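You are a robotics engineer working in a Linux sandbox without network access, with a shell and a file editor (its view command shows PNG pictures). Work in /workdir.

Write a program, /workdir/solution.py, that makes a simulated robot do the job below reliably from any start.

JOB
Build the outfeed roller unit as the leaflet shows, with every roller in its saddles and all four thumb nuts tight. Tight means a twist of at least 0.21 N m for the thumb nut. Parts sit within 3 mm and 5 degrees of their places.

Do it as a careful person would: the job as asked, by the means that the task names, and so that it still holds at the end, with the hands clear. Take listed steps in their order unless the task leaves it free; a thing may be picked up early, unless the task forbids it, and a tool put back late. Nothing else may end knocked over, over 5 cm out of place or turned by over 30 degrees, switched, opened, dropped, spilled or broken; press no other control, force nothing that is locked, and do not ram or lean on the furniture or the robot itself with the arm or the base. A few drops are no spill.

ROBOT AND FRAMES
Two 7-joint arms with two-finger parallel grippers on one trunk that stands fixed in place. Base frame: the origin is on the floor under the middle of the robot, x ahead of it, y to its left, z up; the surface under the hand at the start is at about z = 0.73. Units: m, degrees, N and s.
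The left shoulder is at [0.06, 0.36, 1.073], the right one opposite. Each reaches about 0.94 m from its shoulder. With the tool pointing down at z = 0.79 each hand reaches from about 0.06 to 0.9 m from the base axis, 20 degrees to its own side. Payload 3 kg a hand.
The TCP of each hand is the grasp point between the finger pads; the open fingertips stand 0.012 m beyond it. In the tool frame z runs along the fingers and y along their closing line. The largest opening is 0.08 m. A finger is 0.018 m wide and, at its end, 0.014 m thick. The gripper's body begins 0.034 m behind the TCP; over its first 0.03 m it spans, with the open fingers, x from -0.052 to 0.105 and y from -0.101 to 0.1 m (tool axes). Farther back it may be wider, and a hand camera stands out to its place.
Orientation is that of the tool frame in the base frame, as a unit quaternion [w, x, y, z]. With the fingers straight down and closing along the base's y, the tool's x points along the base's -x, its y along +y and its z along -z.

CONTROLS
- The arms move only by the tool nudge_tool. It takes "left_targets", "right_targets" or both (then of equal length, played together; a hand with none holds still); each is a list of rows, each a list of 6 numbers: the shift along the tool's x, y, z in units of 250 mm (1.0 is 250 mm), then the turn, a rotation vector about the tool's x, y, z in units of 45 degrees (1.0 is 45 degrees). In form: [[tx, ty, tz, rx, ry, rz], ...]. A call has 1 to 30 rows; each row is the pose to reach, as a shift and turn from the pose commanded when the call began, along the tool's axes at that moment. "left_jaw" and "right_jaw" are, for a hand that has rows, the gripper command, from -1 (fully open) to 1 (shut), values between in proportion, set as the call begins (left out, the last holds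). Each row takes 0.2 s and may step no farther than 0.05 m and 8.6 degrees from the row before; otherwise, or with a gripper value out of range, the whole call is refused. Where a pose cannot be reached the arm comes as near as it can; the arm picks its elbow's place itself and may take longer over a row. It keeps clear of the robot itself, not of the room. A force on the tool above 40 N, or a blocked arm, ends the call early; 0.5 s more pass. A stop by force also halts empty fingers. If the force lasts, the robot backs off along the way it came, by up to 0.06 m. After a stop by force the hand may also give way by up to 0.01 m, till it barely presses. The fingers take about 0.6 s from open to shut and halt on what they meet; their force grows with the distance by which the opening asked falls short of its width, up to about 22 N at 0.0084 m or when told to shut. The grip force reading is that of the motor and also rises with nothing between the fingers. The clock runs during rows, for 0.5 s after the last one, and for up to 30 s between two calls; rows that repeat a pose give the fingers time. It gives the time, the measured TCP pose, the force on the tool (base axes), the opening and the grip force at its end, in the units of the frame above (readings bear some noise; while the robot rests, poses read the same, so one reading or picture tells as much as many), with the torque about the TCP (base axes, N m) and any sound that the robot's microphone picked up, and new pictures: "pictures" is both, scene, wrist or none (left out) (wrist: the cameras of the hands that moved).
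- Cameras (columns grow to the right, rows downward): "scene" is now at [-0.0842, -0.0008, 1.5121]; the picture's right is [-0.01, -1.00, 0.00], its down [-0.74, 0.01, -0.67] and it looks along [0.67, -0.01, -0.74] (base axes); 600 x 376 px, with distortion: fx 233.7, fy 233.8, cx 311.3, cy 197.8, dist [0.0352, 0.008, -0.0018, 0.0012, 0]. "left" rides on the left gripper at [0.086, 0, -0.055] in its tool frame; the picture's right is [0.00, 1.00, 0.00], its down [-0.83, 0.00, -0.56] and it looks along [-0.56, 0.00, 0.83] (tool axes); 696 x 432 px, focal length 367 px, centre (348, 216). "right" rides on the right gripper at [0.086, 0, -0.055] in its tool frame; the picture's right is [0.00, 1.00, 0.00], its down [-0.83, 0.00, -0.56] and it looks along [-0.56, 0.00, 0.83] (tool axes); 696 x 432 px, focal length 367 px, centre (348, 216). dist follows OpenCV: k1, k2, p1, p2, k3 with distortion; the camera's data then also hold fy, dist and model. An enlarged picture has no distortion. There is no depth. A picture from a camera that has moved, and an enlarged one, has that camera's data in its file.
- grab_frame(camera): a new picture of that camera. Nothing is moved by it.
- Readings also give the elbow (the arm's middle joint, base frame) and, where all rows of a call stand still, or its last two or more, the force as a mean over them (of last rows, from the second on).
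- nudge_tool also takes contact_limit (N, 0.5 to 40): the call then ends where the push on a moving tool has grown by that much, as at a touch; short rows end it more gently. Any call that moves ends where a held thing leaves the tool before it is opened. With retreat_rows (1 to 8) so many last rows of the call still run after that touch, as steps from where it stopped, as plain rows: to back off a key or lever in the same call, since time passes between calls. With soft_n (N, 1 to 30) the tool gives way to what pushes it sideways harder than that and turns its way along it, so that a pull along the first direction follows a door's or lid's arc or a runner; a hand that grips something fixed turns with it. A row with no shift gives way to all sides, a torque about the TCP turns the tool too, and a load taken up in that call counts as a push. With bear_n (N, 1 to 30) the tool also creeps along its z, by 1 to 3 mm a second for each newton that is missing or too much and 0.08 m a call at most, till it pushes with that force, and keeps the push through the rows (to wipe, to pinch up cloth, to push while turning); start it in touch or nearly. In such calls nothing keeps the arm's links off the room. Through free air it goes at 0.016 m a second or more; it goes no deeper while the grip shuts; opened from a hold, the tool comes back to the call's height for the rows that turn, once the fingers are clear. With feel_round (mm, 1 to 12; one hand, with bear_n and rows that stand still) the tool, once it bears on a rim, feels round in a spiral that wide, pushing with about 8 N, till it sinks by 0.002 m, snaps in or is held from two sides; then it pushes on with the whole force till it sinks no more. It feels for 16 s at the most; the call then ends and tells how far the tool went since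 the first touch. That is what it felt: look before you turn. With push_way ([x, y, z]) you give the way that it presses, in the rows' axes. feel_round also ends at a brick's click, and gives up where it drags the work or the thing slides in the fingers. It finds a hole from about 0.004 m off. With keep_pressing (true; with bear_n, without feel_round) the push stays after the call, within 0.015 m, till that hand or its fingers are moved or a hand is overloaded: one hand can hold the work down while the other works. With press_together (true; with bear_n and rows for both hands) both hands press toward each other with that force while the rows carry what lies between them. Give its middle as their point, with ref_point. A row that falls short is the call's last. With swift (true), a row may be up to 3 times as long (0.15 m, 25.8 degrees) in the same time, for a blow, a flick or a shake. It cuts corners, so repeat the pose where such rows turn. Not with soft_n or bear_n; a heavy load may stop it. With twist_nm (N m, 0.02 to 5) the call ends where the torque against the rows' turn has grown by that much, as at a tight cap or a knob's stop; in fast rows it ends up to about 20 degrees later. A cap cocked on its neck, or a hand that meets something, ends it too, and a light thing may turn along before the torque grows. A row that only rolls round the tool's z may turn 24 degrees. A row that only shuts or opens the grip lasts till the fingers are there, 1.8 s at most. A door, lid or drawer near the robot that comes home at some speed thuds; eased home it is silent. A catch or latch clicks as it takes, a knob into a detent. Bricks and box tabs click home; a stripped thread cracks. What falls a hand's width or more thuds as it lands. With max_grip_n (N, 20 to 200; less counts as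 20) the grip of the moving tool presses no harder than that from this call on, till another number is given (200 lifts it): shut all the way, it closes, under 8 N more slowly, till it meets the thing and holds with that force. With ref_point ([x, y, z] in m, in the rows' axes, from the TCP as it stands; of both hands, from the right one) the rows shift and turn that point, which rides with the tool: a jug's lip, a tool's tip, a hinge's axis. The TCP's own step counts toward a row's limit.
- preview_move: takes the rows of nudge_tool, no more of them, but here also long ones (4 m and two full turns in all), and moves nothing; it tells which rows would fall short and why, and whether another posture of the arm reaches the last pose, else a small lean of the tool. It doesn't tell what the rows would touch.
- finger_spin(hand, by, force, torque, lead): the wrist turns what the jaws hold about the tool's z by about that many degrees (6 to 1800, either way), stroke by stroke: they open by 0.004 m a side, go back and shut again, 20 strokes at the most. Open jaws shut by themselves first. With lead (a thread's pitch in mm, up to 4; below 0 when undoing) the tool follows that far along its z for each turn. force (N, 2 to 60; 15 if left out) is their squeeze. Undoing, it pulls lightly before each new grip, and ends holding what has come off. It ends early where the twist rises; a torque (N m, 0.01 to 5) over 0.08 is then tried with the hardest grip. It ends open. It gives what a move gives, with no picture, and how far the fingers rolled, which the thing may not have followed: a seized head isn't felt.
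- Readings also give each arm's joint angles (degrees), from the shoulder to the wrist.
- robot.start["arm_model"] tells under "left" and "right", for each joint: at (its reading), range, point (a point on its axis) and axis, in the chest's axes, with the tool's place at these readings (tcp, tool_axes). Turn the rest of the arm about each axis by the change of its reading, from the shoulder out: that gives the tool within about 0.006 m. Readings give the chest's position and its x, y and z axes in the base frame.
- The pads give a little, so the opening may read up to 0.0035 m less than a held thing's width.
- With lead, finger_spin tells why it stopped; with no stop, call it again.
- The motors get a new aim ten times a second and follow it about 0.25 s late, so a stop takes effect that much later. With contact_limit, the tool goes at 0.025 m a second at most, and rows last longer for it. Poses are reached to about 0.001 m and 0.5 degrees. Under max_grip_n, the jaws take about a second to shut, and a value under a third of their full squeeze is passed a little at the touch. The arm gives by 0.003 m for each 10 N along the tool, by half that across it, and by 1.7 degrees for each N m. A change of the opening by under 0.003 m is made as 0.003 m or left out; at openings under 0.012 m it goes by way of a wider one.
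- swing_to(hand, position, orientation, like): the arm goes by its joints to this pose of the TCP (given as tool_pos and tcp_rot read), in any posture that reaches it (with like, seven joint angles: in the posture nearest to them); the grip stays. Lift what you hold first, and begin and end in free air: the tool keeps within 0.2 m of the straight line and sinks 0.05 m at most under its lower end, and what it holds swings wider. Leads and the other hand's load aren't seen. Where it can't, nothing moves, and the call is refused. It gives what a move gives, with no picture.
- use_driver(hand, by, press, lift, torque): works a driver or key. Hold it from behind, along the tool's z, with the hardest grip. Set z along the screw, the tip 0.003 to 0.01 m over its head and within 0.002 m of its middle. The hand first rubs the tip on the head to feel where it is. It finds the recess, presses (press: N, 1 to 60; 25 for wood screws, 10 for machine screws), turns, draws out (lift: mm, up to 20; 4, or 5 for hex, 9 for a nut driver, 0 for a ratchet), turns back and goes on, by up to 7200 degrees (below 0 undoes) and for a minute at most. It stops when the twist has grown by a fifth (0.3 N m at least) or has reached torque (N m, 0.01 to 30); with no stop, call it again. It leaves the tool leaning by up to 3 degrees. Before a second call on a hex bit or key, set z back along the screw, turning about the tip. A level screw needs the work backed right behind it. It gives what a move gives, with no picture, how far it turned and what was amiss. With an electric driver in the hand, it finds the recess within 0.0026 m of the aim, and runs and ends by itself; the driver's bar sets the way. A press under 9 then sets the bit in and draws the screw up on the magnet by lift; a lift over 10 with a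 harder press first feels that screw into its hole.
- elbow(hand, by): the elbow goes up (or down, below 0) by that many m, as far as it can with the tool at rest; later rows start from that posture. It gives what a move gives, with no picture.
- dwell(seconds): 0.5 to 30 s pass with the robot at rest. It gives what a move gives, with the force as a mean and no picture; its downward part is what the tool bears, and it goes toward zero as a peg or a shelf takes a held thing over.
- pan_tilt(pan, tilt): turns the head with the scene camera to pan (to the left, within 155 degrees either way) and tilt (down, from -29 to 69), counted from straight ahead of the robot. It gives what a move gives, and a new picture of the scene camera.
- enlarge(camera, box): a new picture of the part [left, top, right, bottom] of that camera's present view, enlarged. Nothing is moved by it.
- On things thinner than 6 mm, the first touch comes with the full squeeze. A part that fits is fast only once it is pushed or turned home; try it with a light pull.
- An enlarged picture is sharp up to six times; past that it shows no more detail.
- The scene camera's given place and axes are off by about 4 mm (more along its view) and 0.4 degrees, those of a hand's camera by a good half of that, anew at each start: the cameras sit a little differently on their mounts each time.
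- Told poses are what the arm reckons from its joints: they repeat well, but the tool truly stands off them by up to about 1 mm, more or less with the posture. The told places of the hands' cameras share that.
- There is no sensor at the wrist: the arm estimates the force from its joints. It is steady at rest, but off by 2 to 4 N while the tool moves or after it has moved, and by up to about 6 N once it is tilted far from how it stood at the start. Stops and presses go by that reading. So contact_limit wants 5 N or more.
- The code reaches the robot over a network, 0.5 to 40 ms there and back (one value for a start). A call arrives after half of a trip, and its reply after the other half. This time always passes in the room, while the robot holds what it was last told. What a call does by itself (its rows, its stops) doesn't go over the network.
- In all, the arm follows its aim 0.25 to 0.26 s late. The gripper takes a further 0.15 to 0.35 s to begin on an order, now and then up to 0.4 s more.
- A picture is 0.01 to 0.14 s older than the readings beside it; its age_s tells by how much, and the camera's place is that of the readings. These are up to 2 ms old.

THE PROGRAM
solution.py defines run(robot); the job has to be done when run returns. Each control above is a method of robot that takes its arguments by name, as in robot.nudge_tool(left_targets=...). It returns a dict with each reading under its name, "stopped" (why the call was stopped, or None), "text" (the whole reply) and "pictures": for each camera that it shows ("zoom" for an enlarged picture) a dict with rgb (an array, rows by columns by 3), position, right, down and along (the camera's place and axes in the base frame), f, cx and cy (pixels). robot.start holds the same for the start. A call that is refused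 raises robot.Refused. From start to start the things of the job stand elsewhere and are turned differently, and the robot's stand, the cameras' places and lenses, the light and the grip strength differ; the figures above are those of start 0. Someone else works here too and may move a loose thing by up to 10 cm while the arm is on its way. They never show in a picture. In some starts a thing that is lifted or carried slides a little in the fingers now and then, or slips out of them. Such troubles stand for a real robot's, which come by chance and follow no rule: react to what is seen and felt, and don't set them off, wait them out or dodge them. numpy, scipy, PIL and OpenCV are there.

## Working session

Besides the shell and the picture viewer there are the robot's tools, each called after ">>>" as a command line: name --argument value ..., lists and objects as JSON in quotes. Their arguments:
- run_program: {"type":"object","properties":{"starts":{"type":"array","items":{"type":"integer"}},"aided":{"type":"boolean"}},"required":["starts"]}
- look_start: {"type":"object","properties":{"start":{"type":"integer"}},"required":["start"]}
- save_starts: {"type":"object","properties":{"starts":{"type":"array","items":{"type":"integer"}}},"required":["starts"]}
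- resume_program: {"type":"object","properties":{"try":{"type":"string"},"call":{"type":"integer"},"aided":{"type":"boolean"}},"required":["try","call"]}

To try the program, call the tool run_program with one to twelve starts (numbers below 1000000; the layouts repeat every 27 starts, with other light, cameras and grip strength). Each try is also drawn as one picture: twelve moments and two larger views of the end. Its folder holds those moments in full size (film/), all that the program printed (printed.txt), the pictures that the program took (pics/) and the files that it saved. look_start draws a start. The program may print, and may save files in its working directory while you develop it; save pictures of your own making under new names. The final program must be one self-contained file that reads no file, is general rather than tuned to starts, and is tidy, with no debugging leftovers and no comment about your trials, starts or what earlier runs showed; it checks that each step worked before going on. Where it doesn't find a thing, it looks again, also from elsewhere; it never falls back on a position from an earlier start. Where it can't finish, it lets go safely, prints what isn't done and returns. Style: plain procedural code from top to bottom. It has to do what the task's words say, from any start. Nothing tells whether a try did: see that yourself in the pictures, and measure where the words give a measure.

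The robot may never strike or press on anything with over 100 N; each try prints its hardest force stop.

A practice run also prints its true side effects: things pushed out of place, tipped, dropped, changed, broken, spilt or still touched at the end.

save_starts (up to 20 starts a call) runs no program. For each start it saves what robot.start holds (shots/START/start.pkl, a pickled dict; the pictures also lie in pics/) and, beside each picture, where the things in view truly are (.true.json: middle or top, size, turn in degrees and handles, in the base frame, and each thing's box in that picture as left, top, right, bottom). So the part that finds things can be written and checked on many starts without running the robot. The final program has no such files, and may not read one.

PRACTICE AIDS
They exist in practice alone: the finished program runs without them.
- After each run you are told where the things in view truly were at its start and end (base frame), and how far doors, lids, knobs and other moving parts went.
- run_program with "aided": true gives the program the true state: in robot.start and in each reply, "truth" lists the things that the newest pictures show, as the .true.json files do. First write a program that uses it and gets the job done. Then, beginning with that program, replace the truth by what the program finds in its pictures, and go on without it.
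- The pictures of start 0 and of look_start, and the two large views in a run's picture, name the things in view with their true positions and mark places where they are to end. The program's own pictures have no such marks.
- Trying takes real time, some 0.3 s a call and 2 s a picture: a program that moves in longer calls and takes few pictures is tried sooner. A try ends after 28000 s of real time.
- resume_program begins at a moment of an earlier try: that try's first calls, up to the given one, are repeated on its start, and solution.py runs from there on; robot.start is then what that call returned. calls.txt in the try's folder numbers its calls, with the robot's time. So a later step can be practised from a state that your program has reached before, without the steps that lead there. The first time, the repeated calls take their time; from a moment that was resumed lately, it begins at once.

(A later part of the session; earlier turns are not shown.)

```bash
cd /workdir; cat src/c_parts.py src/j_planning.py
```

```text
# ---------------------------------------------------------------- the things (mm; x along each, z up as built)
# outline, tint, rests and doubt serve the search: the rough shape from above, the weights of the logarithms of red,
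# green and blue that pick a thing out, the ways it may lie, and how far off a first guess may be. seats are the
# places in the base's frame, and entry is how far over its seat a part begins to fit. holds tell where the fingers
# may take a part: the middle, the way across, the width, and how far beyond the TCP that middle may lie.

def turns(axis, angles):
    return turn(axis, np.array(angles, float))


def combined(*sets):
    """Every product of one matrix from each set."""
    result = sets[0]
    for more in sets[1:]:
        result = (result[:, None] @ more[None]).reshape((-1,) + more.shape[1:])
    return result


def bars(name, apart, length, height):
    """Two wooden bars side by side, on which parts lie ready."""
    middles = (-apart / 2, apart / 2)
    tops = [edge for x in middles for edge in rectangle(x, height / 2, 12, length)]
    solids = [block((x - 6, x + 6), (-length / 2, length / 2), (-height / 2, height / 2)) for x in middles]
    return shape(name, solids, tops, 4)


STUDS = grid((-128, 128), (-74, 74))
POCKETS = (-93, -31, 31, 93)
HALF_TURNS = turns(Z, (0, 180))
TILTS = np.r_[[np.eye(3)], turns(X, (-28, 28)), turns(Y, (-28, 28))]

BASE = shape(
    "base", [block((-148, 148), (-90, 90), (-18, 0))] + [rod((x, y, 0), (x, y, 49), 7.7) for x, y in STUDS],
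    prism([(148, -17.2), (148, -0.8)], 180) + [edge for x, y in STUDS for edge in ring((x, y, 50.6), Z, 6.1, 8)], 7,
    count=1, outline=rectangle(0, 0, 296, 180), tint=(0, 0, 0), rests=turns(Z, (0, -1, 1)), doubt=(5, 5, 10))

RAIL = shape(
    "side rail",
    [block((-144, 144), (-13, 13), (-17, 4.3))] + [block((s * 112, s * 144), (-13, 13), (-17, 17)) for s in (-1, 1)],
    prism([(143.7, -16.7), (143.7, 16.7), (112.2, 16.7), (112.2, 4.6)], 25.8)
    + [edge for x in POCKETS for edge in rectangle(x, 4, 25, 17)]
    + [edge for x, z in grid((-128, 128), (-16.7, 16.7)) for edge in ring((x, 0, z), Z, 9, 8)], 4,
    count=2, outline=rectangle(0, 7, 288, 25), tint=(5, -10, 5), doubt=(15, 7.5, 12.5),
    rests=combined(turns(Z, (0, -1, 1)), turns(X, (0, 90, 180, 270))),
    symmetries=HALF_TURNS, seats=frame(grid((0,), (-74, 74), (17,)) * MM), entry=51 * MM,
    holds=[((0, 0, -6), Y, 26, 8), ((0, 0, -6.3), Z, 21.3, 8), ((0, 0, -6.3), -Z, 21.3, 8)])

# A rail that is hemmed in can still be pinched by an end, to lay it somewhere else.
END_HOLDS = [((128, y, z), way, 32, 12.5) for y in (-8, 0, 8) for z in (10, 14) for way in (X, -X)]

SADDLE = shape(
    "saddle", [block((-12, 12), (-8, 8), (-11, 0))] + [block((s * 5.6, s * 12), (-8, 8), (-11, 11)) for s in (-1, 1)],
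    prism([(11.9, -10.7), (11.9, 10.7), (5.6, 10.7), (5.6, -0.2)], 15.85), 2.5,
    count=8, outline=None, tint=(-0.6, 0, 1.6), doubt=(5, 5, 10),
    rests=combined(turns(Z, range(0, 360, 15)), TILTS, np.r_[turns(X, (0, 90, 180)), turns(Y, (90,))]),
    symmetries=HALF_TURNS, seats=frame(grid(POCKETS, (-74, 74), (23,)) * MM), entry=10 * MM,
    holds=[((0, 0, 0), across, width, 15) for across, width in ((Y, 16), (X, 24), (Z, 22), (-Z, 22))])

ROLLER = shape(
    "roller", [rod((-55, 0, 0), (55, 0, 0), 36.2)] + [rod((s * 60, 0, 0), (s * 81.5, 0, 0), 9.85) for s in (-1, 1)],
    [edge for s in (-1, 1) for edge in ring((s * 56.1, 0, 0), X, 34.3, 20) + ring((s * 81.6, 0, 0), X, 9.5, 8)], 5,
    count=4, outline=rectangle(0, 0, 112, 37) + [((s * 62, y, 0), (s * 82, y, 0)) for s, y in grid((-1, 1), (-5, 5))],
    tint=(0, 0, 0), doubt=(10, 5, 10), rests=combined(turns(Z, (0, -2, 2)), turns(Y, (0, -7, 7))),
    symmetries=combined(HALF_TURNS, turns(X, range(-42, 43, 6))),
    seats=frame(grid(POCKETS, (0,), (28,)) * MM, turn(Z, 90)), entry=11 * MM, holds=[((0, 0, 0), Y, 36, 6)])

KEEPER = shape(
    "keeper strip", [block((-144, 144), (-11, 11), (-4, 4))],
    prism([(143.7, -3.7), (143.7, 3.7)], 21.9)
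    + [edge for x in (-128, 128) for edge in ring((x, 0, 3.7), Z, 9.5, 10)], 4,
    count=2, outline=rectangle(0, 3, 288, 23), tint=(-4, 4, 0), doubt=(10, 5, 10),
    rests=combined(turns(Z, (0, -1, 1)), turns(Y, (0, -2, 2))),
    symmetries=HALF_TURNS, seats=frame(grid((0,), (-74, 74), (38,)) * MM), entry=17 * MM,
    holds=[((-62, 0, 0), Y, 22, 10)])

NUT = shape(
    "thumb nut", [rod((0, 0, -1.6), (0, 0, 7), 29.3), rod((0, 0, -7.5), (0, 0, -2), 16)],
    ring((0, 0, 7.5), Z, 28.3, 24) + ring((0, 0, -2.1), Z, 29, 24) + ring((0, 0, -7.5), Z, 16, 14)
    + ring((0, 0, 7.5), Z, 7.8, 10) + ring((0, 0, -7.5), Z, 7.8, 10), 3,
    count=4, outline=None, tint=(0.5, 0.5, -1), doubt=(5, 5, 10),
    rests=np.r_[turns(X, (0, 180)), combined(turns(Z, range(0, 360, 30)), turns(X, (18, 36, 90, 155)))],
    symmetries=turns(Z, range(0, 360, 10)), seats=frame(np.c_[STUDS, [49.5] * 4] * MM), entry=8.5 * MM,
    holds=[((0, 0, 0), Y, 29, 10)])

PARTS = (RAIL, SADDLE, ROLLER, KEEPER, NUT)
STRIPS = (RAIL, KEEPER)

RACK, STICKS = bars("roller rack", 145, 258, 21), bars("sticks", 180, 100, 10)
MAT = shape("mat", [block((-400, 400), (-180, 180), (-30, 0))], rectangle(0, 0, 800, 360), 12)
LEAFLET = shape("leaflet", [block((-215, 215), (-150, 150), (-6, 0))], rectangle(0, 0, 420, 297), 12)

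FINGERS = shape("open fingers", [block((-20, 20), (-100, 100), (-120, -110))], [
    np.add(edge, 40 * Y) * (1, side, 1) for side in (-1, 1) for edge in (
        ((6.5, 1, 11.38), (6.5, 8, 11.38)), ((-8.9, 0.5, -5.58), (-8.9, 7.5, -5.58)),
        ((8.76, 0.5, -5.58), (8.76, 7.5, -5.58)), ((-8.75, 0, -6), (-8.75, 0, 0)), ((-8.75, 0, 5), (-8.75, 0, 8)),
        ((5, 0, 11.9), (2, 0, 11.9)), ((-2, 0, 11.9), (-5, 0, 11.9)), ((8.75, 9.48, -5.5), (8.75, 9.48, 7)),
        ((7, 8.4, -5.58), (-7, 8.4, -5.58)))], 1)


# ---------------------------------------------------------------- choosing grips and places

PAD = grid(np.arange(-7.5, 8, 1.5), (0,), np.arange(-4.5, 12, 1.5)) * MM
LEEWAYS = np.array([7, 11, 17, 25]) * MM
PITCHES = np.arange(-34.5, 50, 1.5)
SLACK = combined(turns(Z, (0, -12, 12, -24, 24)), np.r_[[np.eye(3)], turns(X, (-14, 14)), turns(Y, (-14, 14))])


def grips_on(model, holds):
    """The ways to hold a part: tool poses in its frame, the widths held, and costs that grow as less pad bears."""
    poses, widths, costs = [], [], []
    for middle, across, width, deepest in holds:
        square = frame(np.multiply(middle, MM), np.c_[np.cross(across, np.roll(across, 1)), across, np.roll(across, 1)])
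        offsets = grid((0, -4, 4), (0,), [-depth for depth in (3, 5.5, 8, 10, 12.5, 15) if depth <= deepest]) * MM
        grips = combined(square @ frame(rotation=turns(Y, np.arange(0, 360, 7.5))), frame(offsets))
        pads = [apply(grips, PAD + side * (width / 2 - 1.5) * MM * Y) for side in (-1, 1)]
        bearing = np.min([inside(model, pad).mean(-1) for pad in pads], axis=0)
        for grip, share in zip(grips[bearing > 0.15], bearing[bearing > 0.15]):
            poses.append(grip)
            widths.append(width * MM)
            costs.append(0.6 / share + abs((inverse(grip) @ square)[0, 3]) / 0.005)
    return np.array(poses), np.array(widths), np.array(costs)


def tool_costs(job, hand, maps, poses, widths, least_room):
    """What it costs to put the tool at these poses; infinite where it is out of reach or lacks room."""
    costs = np.where(lean_of(poses) < 56, 0, np.inf)
    costs[costs == 0] = strain(job, hand, poses[costs == 0])
    usable = np.isfinite(costs)
    room = in_batches(partial(headroom, job, hand, maps), poses[usable], np.broadcast_to(widths, costs.shape)[usable])
    costs[usable] += np.where(room > least_room, np.exp(-np.maximum(room, 0) / (2 * MM)), np.inf)
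    return costs


def leeway_at(maps, poses, widths):
    """How much wider than these widths the fingers can open."""
    return LEEWAYS[np.cumprod([finger_room(maps, poses, widths + more) > 0 for more in LEEWAYS[1:]], axis=0).sum(0)]


def seat_places(job, model):
    """The free seats, each in all the ways that a part fits it."""
    seats = model.seats
    if model is NUT:
        seats = np.array([inverse(job.base.pose) @ within_reach(job, job.base.pose @ seat) for seat in seats])
    return combined(seats[free_seats(job, model)], frame(rotation=model.symmetries))


def seating_costs(job, hand, maps, model, grips, widths, least_room):
    """The cost of each place in the free seats for each grip. Nothing may lie on the seat; a nut has to lie on the
    tool's axis, to be spun; and a rail held by its end hangs too loosely."""
    places = job.base.pose @ seat_places(job, model)
    costs = tool_costs(job, hand, maps, places[:, None] @ grips, widths + LEEWAYS[0], least_room)
    costs[height_over(maps.fine, places[:, None, :3, 3] + 6 * MM * spokes(Z, 4)) < -3 * MM] = np.inf
    if model is NUT:
        costs[:, (lean_of(grips) > 4) | (np.linalg.norm(inverse(grips)[:, :2, 3], axis=1) > 1.3 * MM)] = np.inf
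    if model is RAIL:
        costs[:, abs(grips[:, 0, 3]) > 0.1] = np.inf
    return costs


def landing_costs(model, grips):
    """The cost of setting a part down, for each grip and pitch of the tool: it grows with the quarter turns that the
    part still lacks to stand upright, and with the angle by which it drops onto a face."""
    ups = np.einsum("sij,gjk,pk->gpsi", model.symmetries, grips[:, :3, :3], tool_turn(0, PITCHES)[:, 2], optimize=True)
    drop, quarters = arc(abs(ups).max((2, 3))), np.round(arc(ups[..., 2].max(2)) / 90)
    slope = 90 - arc(abs(ups[:, :, 0, 0])) if model.outline else 0
    too_far = np.maximum(drop - np.where((model is NUT) & (quarters == 1), 12, 23), 0) + np.maximum(slope - 1.5, 0)
    return 18 * quarters + (drop / 15) ** 2 + 10 * too_far + (PITCHES / 25) ** 2


def best_grip(job, part, hand, holds, slack, maps):
    """The best of these holds, taken askew by any of these turns, such that the part can go to a seat or else be set
    down in a handier way. Grips that were tried at this place before are shunned."""
    model = part.model
    ground = cv2.erode(relief(job, part).fine, np.ones((11, 11)))
    gap = np.clip(height_over(ground, apply(part.pose, np.r_[model.corners, model.points])), -2.5 * MM, 3 * MM)
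    near = Record(fine=maps.fine + gap, coarse=maps.coarse + gap)
    grips, widths, weakness = grips_on(model, holds)
    alike = model.symmetries[::3 if len(slack) > 1 and model is NUT else 1]
    poses = frame(part.pose[:3, 3], combined(slack, part.pose[:3, :3] @ alike))[:, None] @ grips
    costs = tool_costs(job, hand, near, poses, widths + LEEWAYS[0], 0)
    usable = np.isfinite(costs)
    if not usable.any():
        return []
    leeways = in_batches(partial(leeway_at, near), poses[usable], np.broadcast_to(widths, costs.shape)[usable])
    costs[usable] += 0.02 / leeways
    costs += np.repeat((angle_of(slack) / 9) ** 2 + 3 * (len(slack) > 1), len(alike))[:, None]
    for tried in job.tried:
        if distance(tried, part.pose) < 0.1 and distance(tried, poses[usable]).min() < 0.01:
            costs += 4 * np.exp(-(angle_of(tried[:3, :3].T @ poses[..., :3, :3]) / 18) ** 2)
    (usable,) = np.nonzero(usable.any(0))
    seating = seating_costs(job, hand, relief(job, part), model, grips[usable], widths[usable], 0.3 * MM)
    onward = np.minimum(seating.min(0), 7 + landing_costs(model, grips[usable]).min(1))
    total = costs.min(0)[usable] + weakness[usable] + onward
    best = usable[total.argmin()]
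    pose = poses[costs[:, best].argmin(), best]
    return [Record(hand=hand, pose=pose, held=inverse(grips[best]), width=widths[best],
                   opening=widths[best] + leeway_at(near, pose, widths[best]),
                   cost=total.min() + 0.3 * (hand != job.hand))]


def plan_grip(job, part, hands):
    """The best way to take a part, or None. If need be, a rail is taken by an end, and a small part a little askew."""
    holds, maps = part.model.holds, relief(job, part)
    plans = [plan for hand in hands for plan in best_grip(job, part, hand, holds, SLACK[:1], maps)]
    if all(plan.cost > 16 for plan in plans):
        if part.model is RAIL:
            maps.fine = np.maximum(maps.fine, relief(job).fine - 2.5 * MM)
            plans += [plan for hand in hands for plan in best_grip(job, part, hand, END_HOLDS, SLACK[:1], maps)]
        elif not part.model.outline:
            plans += [plan for hand in hands for plan in best_grip(job, part, hand, holds, SLACK[1:], maps)]
    return min(plans, key=lambda plan: plan.cost, default=None)


def plan_seat(job, hand):
    """The seat for the carried part and its place there, in the base's frame; None if no seat can be reached."""
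    part, grips = job.load, inverse(job.load.held)[None]
    costs = seating_costs(job, hand, relief(job), part.model, grips, np.array([part.width]), -1.5 * MM)[:, 0]
    costs += 1.5 * part.tries * job.chance.random(len(costs))
    return seat_places(job, part.model)[costs.argmin()] if np.isfinite(costs.min()) else None


def plan_rest(job, hand):
    """The tool's pose to set the carried part down: on a level place with room around it, within reach of a hand that
    also reaches a free seat, and if it lies on its side, then with its top towards the robot."""
    part, maps, count = job.load, relief(job), 4000
    landing = landing_costs(part.model, inverse(part.held)[None])[0]
    choice = job.chance.choice(np.flatnonzero(landing < landing.min() + 5), count)
    yaws = job.chance.normal(90 * job.chance.integers(0, 4, count), 8 if part.model.outline else 25)
    places = frame(apply(job.base.pose, job.chance.uniform((-0.37, -0.16, 0), (0.37, 0.16, 0), (count, 3))),
                   tool_turn(yaws, PITCHES[choice]) @ part.held[:3, :3])
    body = apply(places, np.r_[part.model.corners, part.model.points[::3], 0.5 * part.model.corners])
    poses = raised(places, -height_over(maps.fine, body)) @ inverse(part.held)
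    costs = landing[choice] + 4 * places[:, 0, 2] + tool_costs(job, hand, maps, poses, part.width + LEEWAYS[0], 0)
    for margin, bump, cost in ((3, 2.5, 100), (14, 2.5, 6), (28, 2.5, 4), (55, 45, 6)):
        square = np.ones((2 * margin + 1,) * 2)
        highest, lowest = (heights_at(spread(maps.fine, square), body) for spread in (cv2.dilate, cv2.erode))
        costs += cost * (highest.max(1) - lowest.min(1) > bump * MM)
    upright = frame((poses @ part.held)[:, :3, 3], tool_turn())
    seats = job.base.pose @ seat_places(job, part.model)
    onward = [np.minimum(strain(job, either, upright), 20)
              + 100 * max(distance(seats, frame(job.shoulders[either])).min(initial=2) - 0.8, 0) for either in HANDS]
    costs += np.min(onward, axis=0) + 0.1 * np.max(onward, axis=0) + 4 * distance(poses, tool_pose(job, hand))
    return poses[costs.argmin()] if costs.min() < 95 else part.origin @ inverse(part.held)
```

```bash
cd /workdir; cat src/k_handling.py src/l_job.py
```

```text
# ---------------------------------------------------------------- handling the parts

TWIST = 0.32
ROLL_TO_SPIN = -90
ROUND_NUT = 0.044


def beside(job, hand, pose, height, model):
    """A pose over this one, to its side and towards the end of a long part, for a second view. A rail is rather
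    held over the base than beside it, where it would hide the base's edge."""
    shifts = grid((0.02 + model.size[0] / 4, 0, -0.03), (-0.045, 0.045), (0,))
    poses = raised(pose @ frame(shifts), height)
    costs = np.minimum(strain(job, hand, poses), 50) + (0, 0, 5, 5, 8, 8)
    return poses[np.argmin(costs + 50 * distance(poses, job.base.pose) * (model is RAIL))]


def is_holding(job, hand, part):
    return abs(opening(job, hand) - part.width + MM) < 3 * MM


def measure_load(job, hand, view):
    """Measures how the carried part sits in the fingers: as it was gripped, unless it has clearly slid since.
    Tells whether it is held and could be made out."""
    if not is_holding(job, hand, job.load):
        return False
    part, views = job.load, [in_tool_frame(view)]
    screens = [Record(model=thing.model, pose=inverse(view.tool) @ thing.pose) for thing in job.things]
    pivot = inverse(part.gripped)[:3, 3] * X
    how = dict(screens=screens, tolerance=0.3 * MM, reaches=(2, 1.2, 0.8, 0.5, 0.4), prior=part.gripped, pivot=pivot)
    sag = 2 if part.model.outline else 1
    found = best_fit(views, part.model, [part.held], trust=(0.4, 0.2, 0.4, 0.3, sag, 0.15), **how)
    moved = distance(found.pose @ frame(pivot), part.gripped @ frame(pivot)) > 2 * MM
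    if found.support < 0.6 or moved:
        slides = grid((0, -4, 4), (0,), (0, -4, 4, 8)) * MM
        tips = turns(Y, np.array([0, -1, 1]) * (4 if part.model.outline else 14))
        middle = (part.held @ frame(pivot))[:3, 3]
        starts = combined(frame(middle + slides), frame(rotation=tips)) @ shifted(part.held, -middle)
        slid = best_fit(views, part.model, starts, trust=(4, 0.2, 6, 0.3, 15, 0.15), **how)
        if slid.support > max(found.support + (-0.02 if moved else 0.12), 0.48):
            found, part.gripped = slid, slid.pose
    if found.support > 0.3:
        part.held = found.pose
    return found.support > 0.3


def carrying_view(job, hand):
    """Measures the carried part, and gives the view without it; None if the part couldn't be measured."""
    view = snap(job, hand)
    if not measure_load(job, hand, view):
        return None
    job.load.pose = view.tool @ job.load.held
    return masked_view(view, bodies_of([job.load]))


def look_closely(job, part, plan):
    """Measures a part from beside and from over a planned grip. Tells whether it lies loose where it was thought to."""
    expected = part.pose
    views = [look_from(job, plan.hand, pose)
             for pose in (beside(job, plan.hand, plan.pose, 0.09, part.model), raised(plan.pose, 0.04))]
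    return (find_again(job, views, part) and part.seat is None and distance(part.pose, expected) < 0.012
            and shows(views[-1], part, others_than(job, part)))


def take(job, part, plan):
    """Grips a part and lifts it. Tells whether it is held."""
    hand = plan.hand
    if not travel(job, hand, raised(plan.pose, 0.03), plan.opening):
        return False
    move(job, hand, plan.pose, contact_limit=8)
    short = (inverse(tool_pose(job, hand)) @ plan.pose)[:3, 3]
    if np.linalg.norm(short) < 5 * MM:
        set_jaws(job, hand, 0)
        part.held = part.gripped = shifted(plan.held, np.clip(short, -2 * MM, 2 * MM) * (1, 0, 1))
        part.width, part.origin = plan.width, plan.pose @ plan.held
        if is_holding(job, hand, part):
            job.things, job.load = others_than(job, part), part
        else:
            set_jaws(job, hand, plan.opening)
    move(job, hand, raised(plan.pose, 0.04))
    return job.load is part


def let_go(job, hand):
    """Opens the fingers, rises, and looks where the part has come to lie."""
    part, pose = job.load, tool_pose(job, hand)
    set_jaws(job, hand, part.width + leeway_at(relief(job), pose, part.width))
    part.pose, job.load = pose @ part.held, None
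    job.things.append(part)
    check(job, hand, part)


def check(job, hand, part):
    """Rises from a part and measures it from two sides. Tells whether it is in a seat."""
    pose = tool_pose(job, hand)
    move(job, hand, raised(pose, 0.04))
    views = [look_from(job, hand, pose) for pose in (raised(pose, 0.04), beside(job, hand, pose, 0.08, part.model))]
    if distance(pose, job.base.pose) < 0.19:
        measure_unit(job, [masked_view(view, bodies_of([part])) for view in views])
    return find_again(job, views, part) and part.seat is not None


def set_down(job, hand):
    """Sets the carried part down on a free place; if it has slipped out, notes where to seek it."""
    for _ in range(4):
        goal = plan_rest(job, hand)
        if opening(job, hand) < 5 * MM or travel(job, hand, raised(goal, 0.02), clearance=0.01):
            break
    if opening(job, hand) > 5 * MM:
        move(job, hand, raised(goal, 0.004), raised(goal, -0.001), contact_limit=7)
    if opening(job, hand) > 5 * MM:
        let_go(job, hand)
    else:
        job.last_seen, job.load = (tool_pose(job, hand) @ job.load.held)[:3, 3], None


def seat_as_seen(job, view, place):
    """Where the carried part is to go. A saddle goes by its rail, which has play on the studs."""
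    seat = job.base.pose @ place
    if job.load.model is not SADDLE:
        return seat
    rail = min(things_of(job, RAIL), key=lambda rail: distance(rail.pose, seat))
    seen = best_fit([view], RAIL, [rail.pose], others_than(job, rail), reaches=(1.5, 1, 0.7),
                    trust=(0.6, 0.6, 0.2, 0.1, 0.1, 0.2))
    return seen.pose @ inverse(rail.pose) @ seat


def go_round(job, hand):
    """Presses the tool down a little and takes it round in a level spiral, outwards and back."""
    radii = np.minimum(1.5 + np.arange(27) / 6, np.arange(26, -1, -1) / 1.2) * MM
    move(job, hand, *shifted(raised(tool_pose(job, hand), -2.5 * MM), radii[:, None] * np.tile(spokes(Z, 9), (3, 1))))


def sway(job, hand, pivot):
    """Swings the tool to and fro about a stud, sinking a little meanwhile."""
    angles = np.sin(np.arange(1, 25) * np.pi / 6) * np.repeat((1.0, 1.6), 12)
    swings = frame(pivot - np.outer(np.linspace(0.5, 2.5, 24), Z * MM), turn(Z, angles)) @ frame(-pivot)
    move(job, hand, *(swings @ tool_pose(job, hand)))


def caught_ends(job, hand, seat):
    """The holes of the carried strip, and which of them stand on the tips of their studs."""
    holes = apply(tool_pose(job, hand) @ job.load.held, np.outer((-128, 128), X * MM))
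    return holes, holes[:, 2] > seat[2, 3] + job.load.model.entry - 3.5 * MM


def thread(job, hand, seat):
    """Lowers a strip just onto its studs and seeks those that it misses, for pushed on with one end caught it would
    jam. Tells whether both are in."""
    for _ in range(4):
        move(job, hand, raised(seat @ inverse(job.load.held), job.load.model.entry - 6 * MM), contact_limit=10)
        if not carrying_view(job, hand):
            return False
        holes, caught = caught_ends(job, hand, seat)
        if not caught.any():
            return True
        if caught.all():
            go_round(job, hand)
        else:
            sway(job, hand, holes[caught.argmin()])
    return False


def push_home(job, hand, seat, depth):
    """Lowers the carried part by that depth into its seat. If it is caught on a rim, it feels round for the way in."""
    part = job.load
    move(job, hand, raised(seat @ inverse(part.held), depth + 0.004))
    if part.model in STRIPS and not thread(job, hand, seat):
        return
    goal = seat @ inverse(part.held)
    height = (tool_pose(job, hand) - goal)[2, 3]
    move(job, hand, raised(goal, height - MM), raised(goal, -0.7 * MM), contact_limit=10)
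    if part.model in (SADDLE, ROLLER) and abs((tool_pose(job, hand) - goal)[2, 3] - depth) < 4.5 * MM:
        down = (-tool_pose(job, hand)[2, :3]).tolist()
        note(job, job.robot.nudge_tool(**{hand + "_targets": [[0] * 6] * 2}, bear_n=10, feel_round=3, push_way=down))


def aim(job, hand, place):
    """Carries the part over a place in the unit, and looks from beside and there. Gives the seat as seen, or None."""
    part = job.load
    lookout = beside(job, hand, job.base.pose @ place @ inverse(part.held), part.model.entry + 0.06, part.model)
    far = carrying_view(job, hand) if travel(job, hand, lookout, clearance=0.015) else None
    if not far:
        return None
    measure_unit(job, [far])
    over = raised(job.base.pose @ place @ inverse(part.held), part.model.entry + 0.012)
    near = carrying_view(job, hand) if travel(job, hand, over) else None
    if not near or plan_seat(job, hand) is None:
        return None
    job.base.seen = measure_unit(job, [far, near])
    return seat_as_seen(job, near, place) if job.base.seen else None


def insert(job, hand):
    """Brings the carried part to a seat and pushes it home. Tells whether it is there."""
    part, model = job.load, job.load.model
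    rest = 7.3 * MM * (model is NUT)
    for _ in range(3):
        place = plan_seat(job, hand) if carrying_view(job, hand) else None
        seat = None if place is None else aim(job, hand, place)
        if seat is None:
            return False
        push_home(job, hand, raised(seat, rest), model.entry - rest)
        carrying_view(job, hand)
        across, up, angle = misfit(model, tool_pose(job, hand) @ part.held, raised(seat, rest))
        down = (up < model.entry / MM / 2 and not caught_ends(job, hand, seat)[1].any()) if model in STRIPS else up < 3
        if is_holding(job, hand, part) and down and across < 4.5 and angle < 6:
            return True
        move(job, hand, raised(tool_pose(job, hand), model.entry + 0.02 - up * MM))
    return False


def spin(job, hand):
    """Spins the nut between the fingers on. Tells whether the twist rose to the torque wanted."""
    reply = note(job, job.robot.finger_spin(hand=hand, by=1800, force=15, torque=TWIST, lead=1.25))
    return "torque asked" in (reply["stopped"] or "")


def reach_for(job, nut):
    """Puts the open fingers of the handier hand round a nut on its stud. Tells whether they got there."""
    poses = within_reach(job, frame(nut.pose[:3, 3])) @ frame(9.8 * MM * Z, tool_turn(np.arange(0, 360, 15)))
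    hand = job.hand = min(HANDS, key=lambda hand: strain(job, hand, poses).min() + (hand != job.hand))
    goal = poses[np.argmin(abs(posture(job, hand, poses)[:, 6] - ROLL_TO_SPIN))]
    return travel(job, hand, raised(goal, 0.025), ROUND_NUT) and move(job, hand, goal, contact_limit=8)


def stands_fast(job, hand):
    """Gives a nut a last stroke with the hardest grip, as the twist is read only roughly. Tells whether the nut
    stood fast, so that its ridges pushed the fingers apart."""
    set_jaws(job, hand, 0)
    widths = []
    for _ in range(6):
        move(job, hand, tool_pose(job, hand) @ frame(rotation=turn(Z, 15)))
        widths.append(opening(job, hand))
    set_jaws(job, hand, ROUND_NUT)
    return np.diff(widths).max() > 0.5 * MM


def tighten(job, nut):
    """Goes on spinning a nut, taking it anew each time, till it is seen to be down and felt to be tight."""
    for attempt in range(6):
        if not reach_for(job, nut):
            continue
        resisted = spin(job, job.hand)
        if not check(job, job.hand, nut):
            return
        down = misfit(NUT, nut.pose, job.base.pose @ NUT.seats[nut.seat])[1] < 3.5
        if down and (resisted or attempt > 1) and reach_for(job, nut):
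            nut.tight = stands_fast(job, job.hand)
            if not check(job, job.hand, nut) or nut.tight:
                return


def fit_part(job, part):
    """One try to bring a part nearer to its seat."""
    part.tries += 1
    rough = plan_grip(job, part, HANDS)
    if rough is None:
        return
    hand = job.hand = rough.hand
    plan = plan_grip(job, part, [hand]) if look_closely(job, part, rough) else None
    job.tried.append((plan or rough).pose)
    if plan is None or not take(job, part, plan):
        return
    if not insert(job, hand):
        set_down(job, hand)
    elif part.model is not NUT:
        let_go(job, hand)
    else:
        spin(job, hand)
        let_go(job, hand)
        if part.seat is not None:
            tighten(job, part)


# ---------------------------------------------------------------- the job

def new_job(robot):
    """All that the program knows, as it stands at the start."""
    start = robot.start
    job = Record(robot=robot, readings=dict(start), hand="right", chance=np.random.default_rng(0),
                 things=[], base=None, floor=TABLE, load=None, last_seen=None, tried=[],
                 shoulders={}, mounts={}, corrections={}, shots={}, lenses={})
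    for hand in HANDS:
        job.shoulders[hand] = np.add(start["arm_model"][hand]["point"][0], start["chest position"])
        job.mounts[hand] = inverse(tool_pose(job, hand)) @ camera_pose(start["pictures"][hand])
        job.corrections[hand], job.shots[hand] = np.eye(4), []
        job.lenses[hand] = in_tool_frame(tool_view(job, hand, start["pictures"][hand]))
    return job


def fit_all(job, model):
    """Seats all parts of a kind, the nearest first, but those last that give trouble. Tells whether that worked."""
    searches = 0
    for _ in range(12 + 6 * model.count):
        if not job.base.seen and not survey(job, job.base.pose[:3, 3]):
            break
        if job.last_seen is not None:
            search_near(job, model)
        if not free_seats(job, model):
            break
        if all(part.tries >= 6 for part in loose_parts(job, model)):
            if searches == 4:
                break
            searches += 1
            search(job, model)
        parts = loose_parts(job, model)
        if parts:
            fit_part(job, min(parts, key=lambda part: (part.tries // 3, distance(part.pose, job.base.pose))))
    return not free_seats(job, model)


def build(job):
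    """Goes through the leaflet's steps, as far as they succeed."""
    middle = overview(job)
    if not survey(job, middle) and not survey(job, middle, 0.33, 0.6):
        return
    for model in PARTS:
        if not fit_all(job, model):
            return
    for nut in things_of(job, NUT):
        if not nut.tight:
            tighten(job, nut)


def clear_hands(job):
    """Sets down what is still held, and takes both arms away from the work."""
    for hand in (job.hand, other_hand(job.hand)):
        try:
            if job.load is not None:
                set_down(job, hand)
            park(job, hand)
        except Exception as trouble:
            print(f"The {hand} hand may not be clear: {trouble!r}")
            job.load = None


def report(job):
    counts = {model.name: len(free_seats(job, model)) for model in PARTS}
    missing = [f"{count} x {name} not in place" for name, count in counts.items() if count]
    missing += ["a thumb nut not tight" for nut in things_of(job, NUT) if nut.seat is not None and not nut.tight]
    print("Not done: " + ", ".join(missing) if missing else "The roller unit is built and its thumb nuts are tight.")


def run(robot):
    job = new_job(robot)
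    try:
        for hand in HANDS:
            park(job, hand)
            calibrate(job, hand, [doubled_picture(job, hand)])
        build(job)
    except Exception as trouble:
        print("Stopped:", repr(trouble))
    clear_hands(job)
    report(job)
```

```bash
cd /workdir; cat src/i_finding.py; cat dev/mc.py; cat /tmp/m1.txt | head -50
```

```text
# ---------------------------------------------------------------- keeping track of the things

CONVINCING = 0.45
LOW, HIGH = 0.035, 0.08


def things_of(job, model):
    return [thing for thing in job.things if thing.model is model]


def loose_parts(job, model):
    return [part for part in things_of(job, model) if part.seat is None]


def free_seats(job, model):
    return sorted(set(range(model.count)) - {part.seat for part in things_of(job, model)})


def others_than(job, thing):
    return [other for other in job.things if other is not thing]


def forget(job, part):
    job.things, job.last_seen = others_than(job, part), part.pose[:3, 3]


def is_possible(job, part):
    """Tells whether a part can be where it seems: at a free seat, or not inside anything else, and not in the air
    unless it is seen so clearly that it must lie on something unknown."""
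    seats = job.base.pose @ part.model.seats[free_seats(job, part.model)]
    if part.seat is not None or np.any(distance(seats, part.pose) < 0.01):
        return True
    points = apply(part.pose, np.r_[part.model.points, 0.5 * part.model.points])
    doubtful = not part.model.outline and part.support < 0.7
    if doubtful and height_over(cv2.dilate(relief(job, part).fine, np.ones((9, 9))), points) > 6 * MM:
        return False
    return not is_sunk(part, job.things, 5.5 * MM) and not any(
        inside(other.model, apply(inverse(other.pose), points), -3.2 * MM).mean() >= 0.1
        or other.model in PARTS and distance(other.pose, part.pose) < 0.01 for other in others_than(job, part))


def misfit(model, pose, goal):
    """How far a part's pose is from a goal: across and upwards in mm, and in degrees, its symmetries aside."""
    relative = inverse(goal) @ pose
    if model is ROLLER or model is NUT:
        angle = arc(abs(relative[0, 0]) if model is ROLLER else relative[2, 2])
    else:
        angle = angle_of(relative[:3, :3] @ model.symmetries).min()
    shift = (pose - goal)[:3, 3] / MM
    return np.hypot(*shift[:2]), shift[2], angle


def settle(job, part):
    """Notes in which seat a part sits, if in any. A nut counts from the tip of its stud on."""
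    part.seat = None
    for seat in free_seats(job, part.model):
        off = np.abs(misfit(part.model, part.pose, job.base.pose @ part.model.seats[seat]))
        if np.all(off < ((6, 10, 8) if part.model is NUT else (3, 3, 6))):
            part.seat = seat
    if part.seat is not None and part.model is not NUT:
        part.pose = job.base.pose @ part.model.seats[part.seat]


def bodies_of(things):
    """The corners of the things' solids, with a margin."""
    return [apply(thing.pose, solid.corners + 2 * MM * np.sign(solid.corners - solid.corners.mean(0)))
            for thing in things for solid in thing.model.solids]


def spot(job, views, model, top):
    """Adds the missing parts of a kind that the views show, up to that height over the table.
    Each round takes the clearest finds, which then no longer draw seeds from the others."""
    for least in (0.56, CONVINCING):
        if len(views) < 2 or len(things_of(job, model)) == model.count:
            return
        known = bodies_of(thing for thing in job.things if thing.seat is None and thing.model not in (BASE, MAT))
        rest, finds = [masked_view(view, known) for view in views], []
        for seed in outline_seeds(rest, model, top) if model.outline else tint_seeds(rest, model, relief(job), top):
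            find = identify(views, model, seed, job.things)
            if find and find.support > least and is_borne_out(views, find, job.things):
                finds.append(find)
                add_part(job, find, 0.62)
            if len(things_of(job, model)) == model.count:
                return
        for find in sorted(finds, key=lambda find: -find.support):
            add_part(job, find, least)


def add_part(job, find, least):
    if find.support > least and len(things_of(job, find.model)) < find.model.count and find not in job.things:
        settle(job, find)
        if is_possible(job, find):
            job.things.append(find)


def find_again(job, views, part):
    """Measures a part anew where it should be, as lying flat unless it clearly doesn't. If it isn't there, it is
    forgotten and sought elsewhere in the views."""
    others = others_than(job, part)
    found = best_fit(views, part.model, [part.pose], others, trust=(5, 5, 5, 10, 10, 10))
    if found.support < 0.6 or not part.model.outline:
        found = likeliest([found, identify(views, part.model, levelled(part.pose), others) or found], others)
    flat = best_fit(views, part.model, [squared(found.pose)], others, reaches=(1.5, 1, 0.7),
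                    trust=(5, 5, 5, 0.1, 0.1, 10))
    if angle_of(flat.pose[:3, :3].T @ found.pose[:3, :3]) < 9 and flat.support > found.support - 0.1:
        found.pose = flat.pose
    if found.support > CONVINCING and any(shows(view, found, others) for view in views):
        part.pose, part.support = found.pose, found.support
        settle(job, part)
        if is_possible(job, part):
            return True
    forget(job, part)
    spot(job, views, part.model, HIGH)
    return False


def put_base(job, pose):
    """Notes the base's pose. What is built on it goes along, and all else follows a correction of its height."""
    change, rise = pose @ inverse(job.base.pose), (pose - job.base.pose)[2, 3]
    for thing in others_than(job, job.base):
        thing.pose = raised(thing.pose, rise) if thing.seat is None else change @ thing.pose
    job.base.pose, job.floor = pose, job.floor + rise


def measure_unit(job, views):
    """Measures the base with all that is built on it. Tells whether it is there."""
    built = [part for part in job.things if part.seat is not None and part.model is not NUT]
    whole = compound([(BASE, np.eye(4))] + [(part.model, part.model.seats[part.seat]) for part in built])
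    screens = [part for part in job.things if part.model in PARTS and part not in built]
    found = best_fit(views, whole, [levelled(job.base.pose)], screens, reaches=(4, 3, 2, 1.2, 0.8, 0.7),
                     trust=(3, 3, 1, 0.1, 0.1, 0.6))
    if found.support > 0.35:
        put_base(job, found.pose)
    return found.support > 0.35


def area(middle, half_x, half_y):
    """Points spread over a rectangle of the table."""
    return grid(np.linspace(-half_x, half_x, 9), np.linspace(-half_y, half_y, 19), (0.015,)) + np.r_[middle[:2], TABLE]


def find_obstacle(job, views, model, starts, reaches, trust):
    """Seeks a thing that only stands in the way, from rough starts."""
    job.things = [thing for thing in job.things if thing.model is not model]
    found = best_fit(views, model, starts, job.things, 2.5 * MM, reaches=reaches, trust=trust)
    if found.support > 0.35:
        job.things.append(found)


def overview(job):
    """Finds the middle of the work and the leaflet, roughly, with the head's camera."""
    high, wide = note(job, job.robot.pan_tilt(pan=0, tilt=40))["pictures"]["scene"]["rgb"].shape[:2]
    box = [wide * 2 // 9, high * 2 // 9, wide * 7 // 9, high * 7 // 9]
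    view = make_view(job.robot.enlarge(camera="scene", box=box)["pictures"]["zoom"])
    middle = outline_seeds([view], BASE, LOW)[0][:3, 3]
    places = grid(np.arange(0.25, 0.4, 0.03), np.arange(-0.16, 0.17, 0.04), (0,)) + np.r_[middle[:2], TABLE + 0.129]
    starts = combined(frame(places), frame(rotation=turns(Z, (-97, -90, -83)) @ turn(X, 60)))
    find_obstacle(job, [view], LEAFLET, starts, (25, 15, 8, 4), (30, 30, 1, 0.5, 0.5, 8))
    return middle


def survey(job, middle, half_x=0.23, half_y=0.47):
    """Looks over the table from high up and finds all loose things afresh. Tells whether the base was found."""
    views = look_over(job, area(middle, half_x, half_y), 0.33, 3)
    finds = [identify(views, BASE, seed, ()) for seed in outline_seeds(views, BASE, LOW)[:6]]
    base = max((find for find in finds if find), key=lambda find: find.support, default=None)
    if base is None or base.support < CONVINCING:
        return False
    job.base = job.base or base
    job.base.seen = True
    poses = levelled(base.pose) @ frame(rotation=HALF_TURNS)
    put_base(job, poses[np.argmax(poses[:, :3, 0] @ job.base.pose[:3, 0])])
    job.things = [job.base] + [thing for thing in job.things if thing.seat is not None or thing.model is LEAFLET]
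    for leaflet in things_of(job, LEAFLET):
        leaflet.pose = fit(views, LEAFLET, leaflet.pose, (8, 5, 3), (8, 8, 1, 0.5, 0.5, 2))
    starts = job.base.pose @ frame(grid((-0.04, 0, 0.04), (-0.04, 0, 0.04), (-0.018,)))
    find_obstacle(job, views, MAT, starts, (25, 15, 8, 4, 2.5), (40, 40, 0.5, 0.1, 0.1, 5))
    job.floor = min([job.base.pose[2, 3] - 0.018] + [mat.pose[2, 3] - 0.009 for mat in things_of(job, MAT)])
    for model in (KEEPER, RAIL, ROLLER):
        spot(job, views, model, LOW)
    for mat in things_of(job, MAT):
        for model, aside, yaw in ((RACK, 0.28, 0), (STICKS, 0.34, 90)):
            starts = mat.pose @ frame(grid((-aside, aside), (-0.02, 0, 0.02), (model.size[2] / 2,)), turn(Z, yaw))
            find_obstacle(job, views, model, starts, (8, 5, 3), (15, 15, 0.5, 0.1, 0.1, 2))
    for model in (NUT, SADDLE):
        spot(job, views, model, LOW)
    return True


def search_near(job, model):
    """Seeks a part of this kind around the place where one was lost."""
    if len(things_of(job, model)) < model.count:
        spot(job, look_over(job, area(job.last_seen, 0.12, 0.12), 0.2, 3), model, HIGH)
    job.last_seen = None


def search(job, model):
    """Seeks the parts of this kind afresh, all over the table and then further out."""
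    job.things = [thing for thing in job.things if thing not in loose_parts(job, model)]
    for half_x, half_y in ((0.23, 0.47), (0.33, 0.6)):
        if not loose_parts(job, model) and free_seats(job, model):
            spot(job, look_over(job, area(job.base.pose[:3, 3], half_x, half_y), 0.33, 3), model, HIGH)
from rl import *
import time
# ./py dev/mc.py KIND N RUN...   displace one part, as the last of its kind, and plan a grip
model=[m for m in PARTS if sys.argv[1] in m.name][0]; N=int(sys.argv[2]); rng=np.random.default_rng(1); ims=[]; costs=[]
for run in sys.argv[3:]:
    calls=sorted(pickle.load(open(f'/workdir/runs/{run}/states.pkl','rb')))
    for c in calls:
        job=state(run,c)
        if all(not free_seats(job,m) for m in PARTS[:PARTS.index(model)]): break
    things=job.things; job.tried=[]
    for k in range(N):
        loose=[t for t in things if t.model is model and t.seat is None]
        if not loose: break
        for _ in range(200):
            src=loose[rng.integers(len(loose))]; part=Record(**vars(src))
            job.things=[t for t in things if t not in loose]
            a=rng.uniform(0,2*np.pi); r=rng.uniform(.02,.1); yaw=rng.normal(0,8) if model in STRIPS else rng.uniform(0,360)
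            R=turn(Z,yaw)@squared(src.pose)[:3,:3]
            if model is SADDLE: R=turn(Z,yaw)@np.r_[turns(X,(0,0,90,180)),turns(Y,(90,))][rng.integers(5)]
            if model is NUT: R=turn(Z,yaw)@turns(X,(0,180))[rng.integers(2)]
            pose=frame(src.pose[:3,3]+r*np.array([np.cos(a),np.sin(a),0]),R)
            h=np.full(np.round(np.multiply(CELLS,CELL/MM)).astype(int),job.floor,np.float32)
            for t in job.things: emboss(h,t)
            pts=apply(pose,np.r_[model.corners,model.points,.5*model.points]); g_=heights_at(h,pts)
            if np.ptp(g_)>.0095 or abs(heights_at(h,pose[None,:3,3])[0]-g_.max())>.001 or g_.max()>.76: continue
            if np.ptp(g_)>.001 and not model.outline: continue
            part.pose=raised(pose,-height_over(h,pts)); break
        else: continue
        job.things.append(part); t0=time.time()
        plan=plan_grip(job,part,HANDS); costs.append(np.inf if plan is None else plan.cost)
        if plan is None or plan.cost>60:
            print(run,k,mm(part.pose[:3,3]),part.pose[2,:3],costs[-1])
            m=relief(job).fine; i,j=((part.pose[:2,3]-CORNER)/MM).astype(int); s=160 if model.outline else 80
            m=np.pad(m,200); hh=np.clip((m[i+200-s:i+200+s,j+200-s:j+200+s]-.725)*4200,0,255).astype(np.uint8)[::-1,::-1]
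            ims.append(cv2.resize(np.dstack([hh]*3),(200,200),interpolation=cv2.INTER_NEAREST))
costs=np.array(costs); print(model.name,len(costs),'none',np.isinf(costs).sum(),'>16',(costs>16).sum(),'>40',(costs>40).sum())
if ims: save(ims[:21],7,'mc_'+sys.argv[1])
034_start15 2 [666.5 229.8 756.7] [-0. -0.  1.] inf
034_start15 6 [676.5 154.  756.8] [-0. -0.  1.] inf
034_start15 9 [830.7 234.4 756.8] [-0. -0.  1.] inf
034_start15 13 [699.3 251.6 756.7] [-0.  0.  1.] inf
034_start15 17 [824.8 118.1 756.8] [-0. -0.  1.] inf
034_start15 18 [567.8 268.9 756.6] [ 0. -0.  1.] inf
034_start15 24 [798.5  94.5 756.9] [-0. -0.  1.] inf
034_start16 0 [680.4 379.4 756.9] [0. 0. 1.] inf
034_start16 1 [547.2 368.8 756.9] [ 0. -0.  1.] inf
034_start16 11 [676.1 309.8 756.8] [0. 0. 1.] inf
034_start16 13 [458. 393. 757.] [-0. -0.  1.] inf
034_start16 14 [501.8 387.2 756.9] [ 0. -0.  1.] inf
034_start16 16 [466.7 293.9 756.8] [-0. -0.  1.] inf
034_start16 24 [665.5 308.  756.8] [0. 0. 1.] inf
034_start17 0 [604.4 321.3 756.1] [ 0. -0.  1.] inf
034_start17 3 [608.8 278.6 756.1] [ 0. -0.  1.] inf
034_start17 6 [708.9 204.9 756. ] [ 0. -0.  1.] inf
034_start17 10 [632.7 318.9 756.1] [ 0. -0.  1.] inf
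034_start17 13 [733.2 293.6 756.1] [0. 0. 1.] inf
034_start17 19 [674.2 276.6 756.1] [ 0. -0.  1.] inf
034_start17 21 [512.2 154.3 756.1] [ 0. -0.  1.] inf
034_start19 1 [925.5 434.7 747.3] [0. 0. 1.] inf
034_start19 4 [823.7 283.  756.3] [0. 0. 1.] inf
034_start19 6 [943.5 306.  747.3] [0. 0. 1.] inf
034_start19 10 [736.3 369.6 756.2] [-0.  0.  1.] inf
034_start19 12 [710.5 403.8 756.2] [-0.  0.  1.] inf
034_start19 13 [772.  379.6 756.2] [-0. -0.  1.] inf
034_start21 3 [597.  268.9 755.5] [ 0. -0.  1.] inf
034_start21 7 [487.2 180.1 755.4] [ 0. -0.  1.] inf
034_start21 12 [428.1 279.  755.4] [ 0. -0.  1.] inf
034_start21 17 [501.1 274.8 755.5] [0. 0. 1.] inf
034_start21 23 [498.6 179.7 755.4] [0. 0. 1.] inf
034_start23 3 [776.6 250.3 757.3] [ 0. -0.  1.] inf
034_start23 4 [779.4 243.7 757.3] [ 0. -0.  1.] inf
034_start23 14 [530.2 238.9 757.3] [ 0. -0.  1.] inf
034_start23 22 [603.3 232.5 757.3] [-0. -0.  1.] inf
roller 150 none 36 >16 36 >40 36

real	1m17.034s
user	1m14.748s
sys	0m4.909s
034_start15 5 [ 733.  -509.4  734.1] [-0. -0.  1.] inf
034_start16 4 [ 528. -363.  733.] [-0.  0.  1.] inf
034_start16 5 [ 611.  -356.9  733. ] [-0.  0.  1.] inf
034_start16 7 [ 606.6 -353.5  733. ] [-0.  0.  1.] inf
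034_start16 8 [ 564.3 -360.   733. ] [-0.  0.  1.] inf
034_start16 9 [ 576.7 -358.4  733. ] [-0.  0.  1.] inf
034_start16 14 [ 621.8 -367.5  733. ] [-0.  0.  1.] inf
034_start17 0 [ 629.7 -465.5  732.4] [-0. -0.  1.] inf
034_start17 8 [ 607.6 -453.8  732.4] [-0. -0.  1.] inf
```

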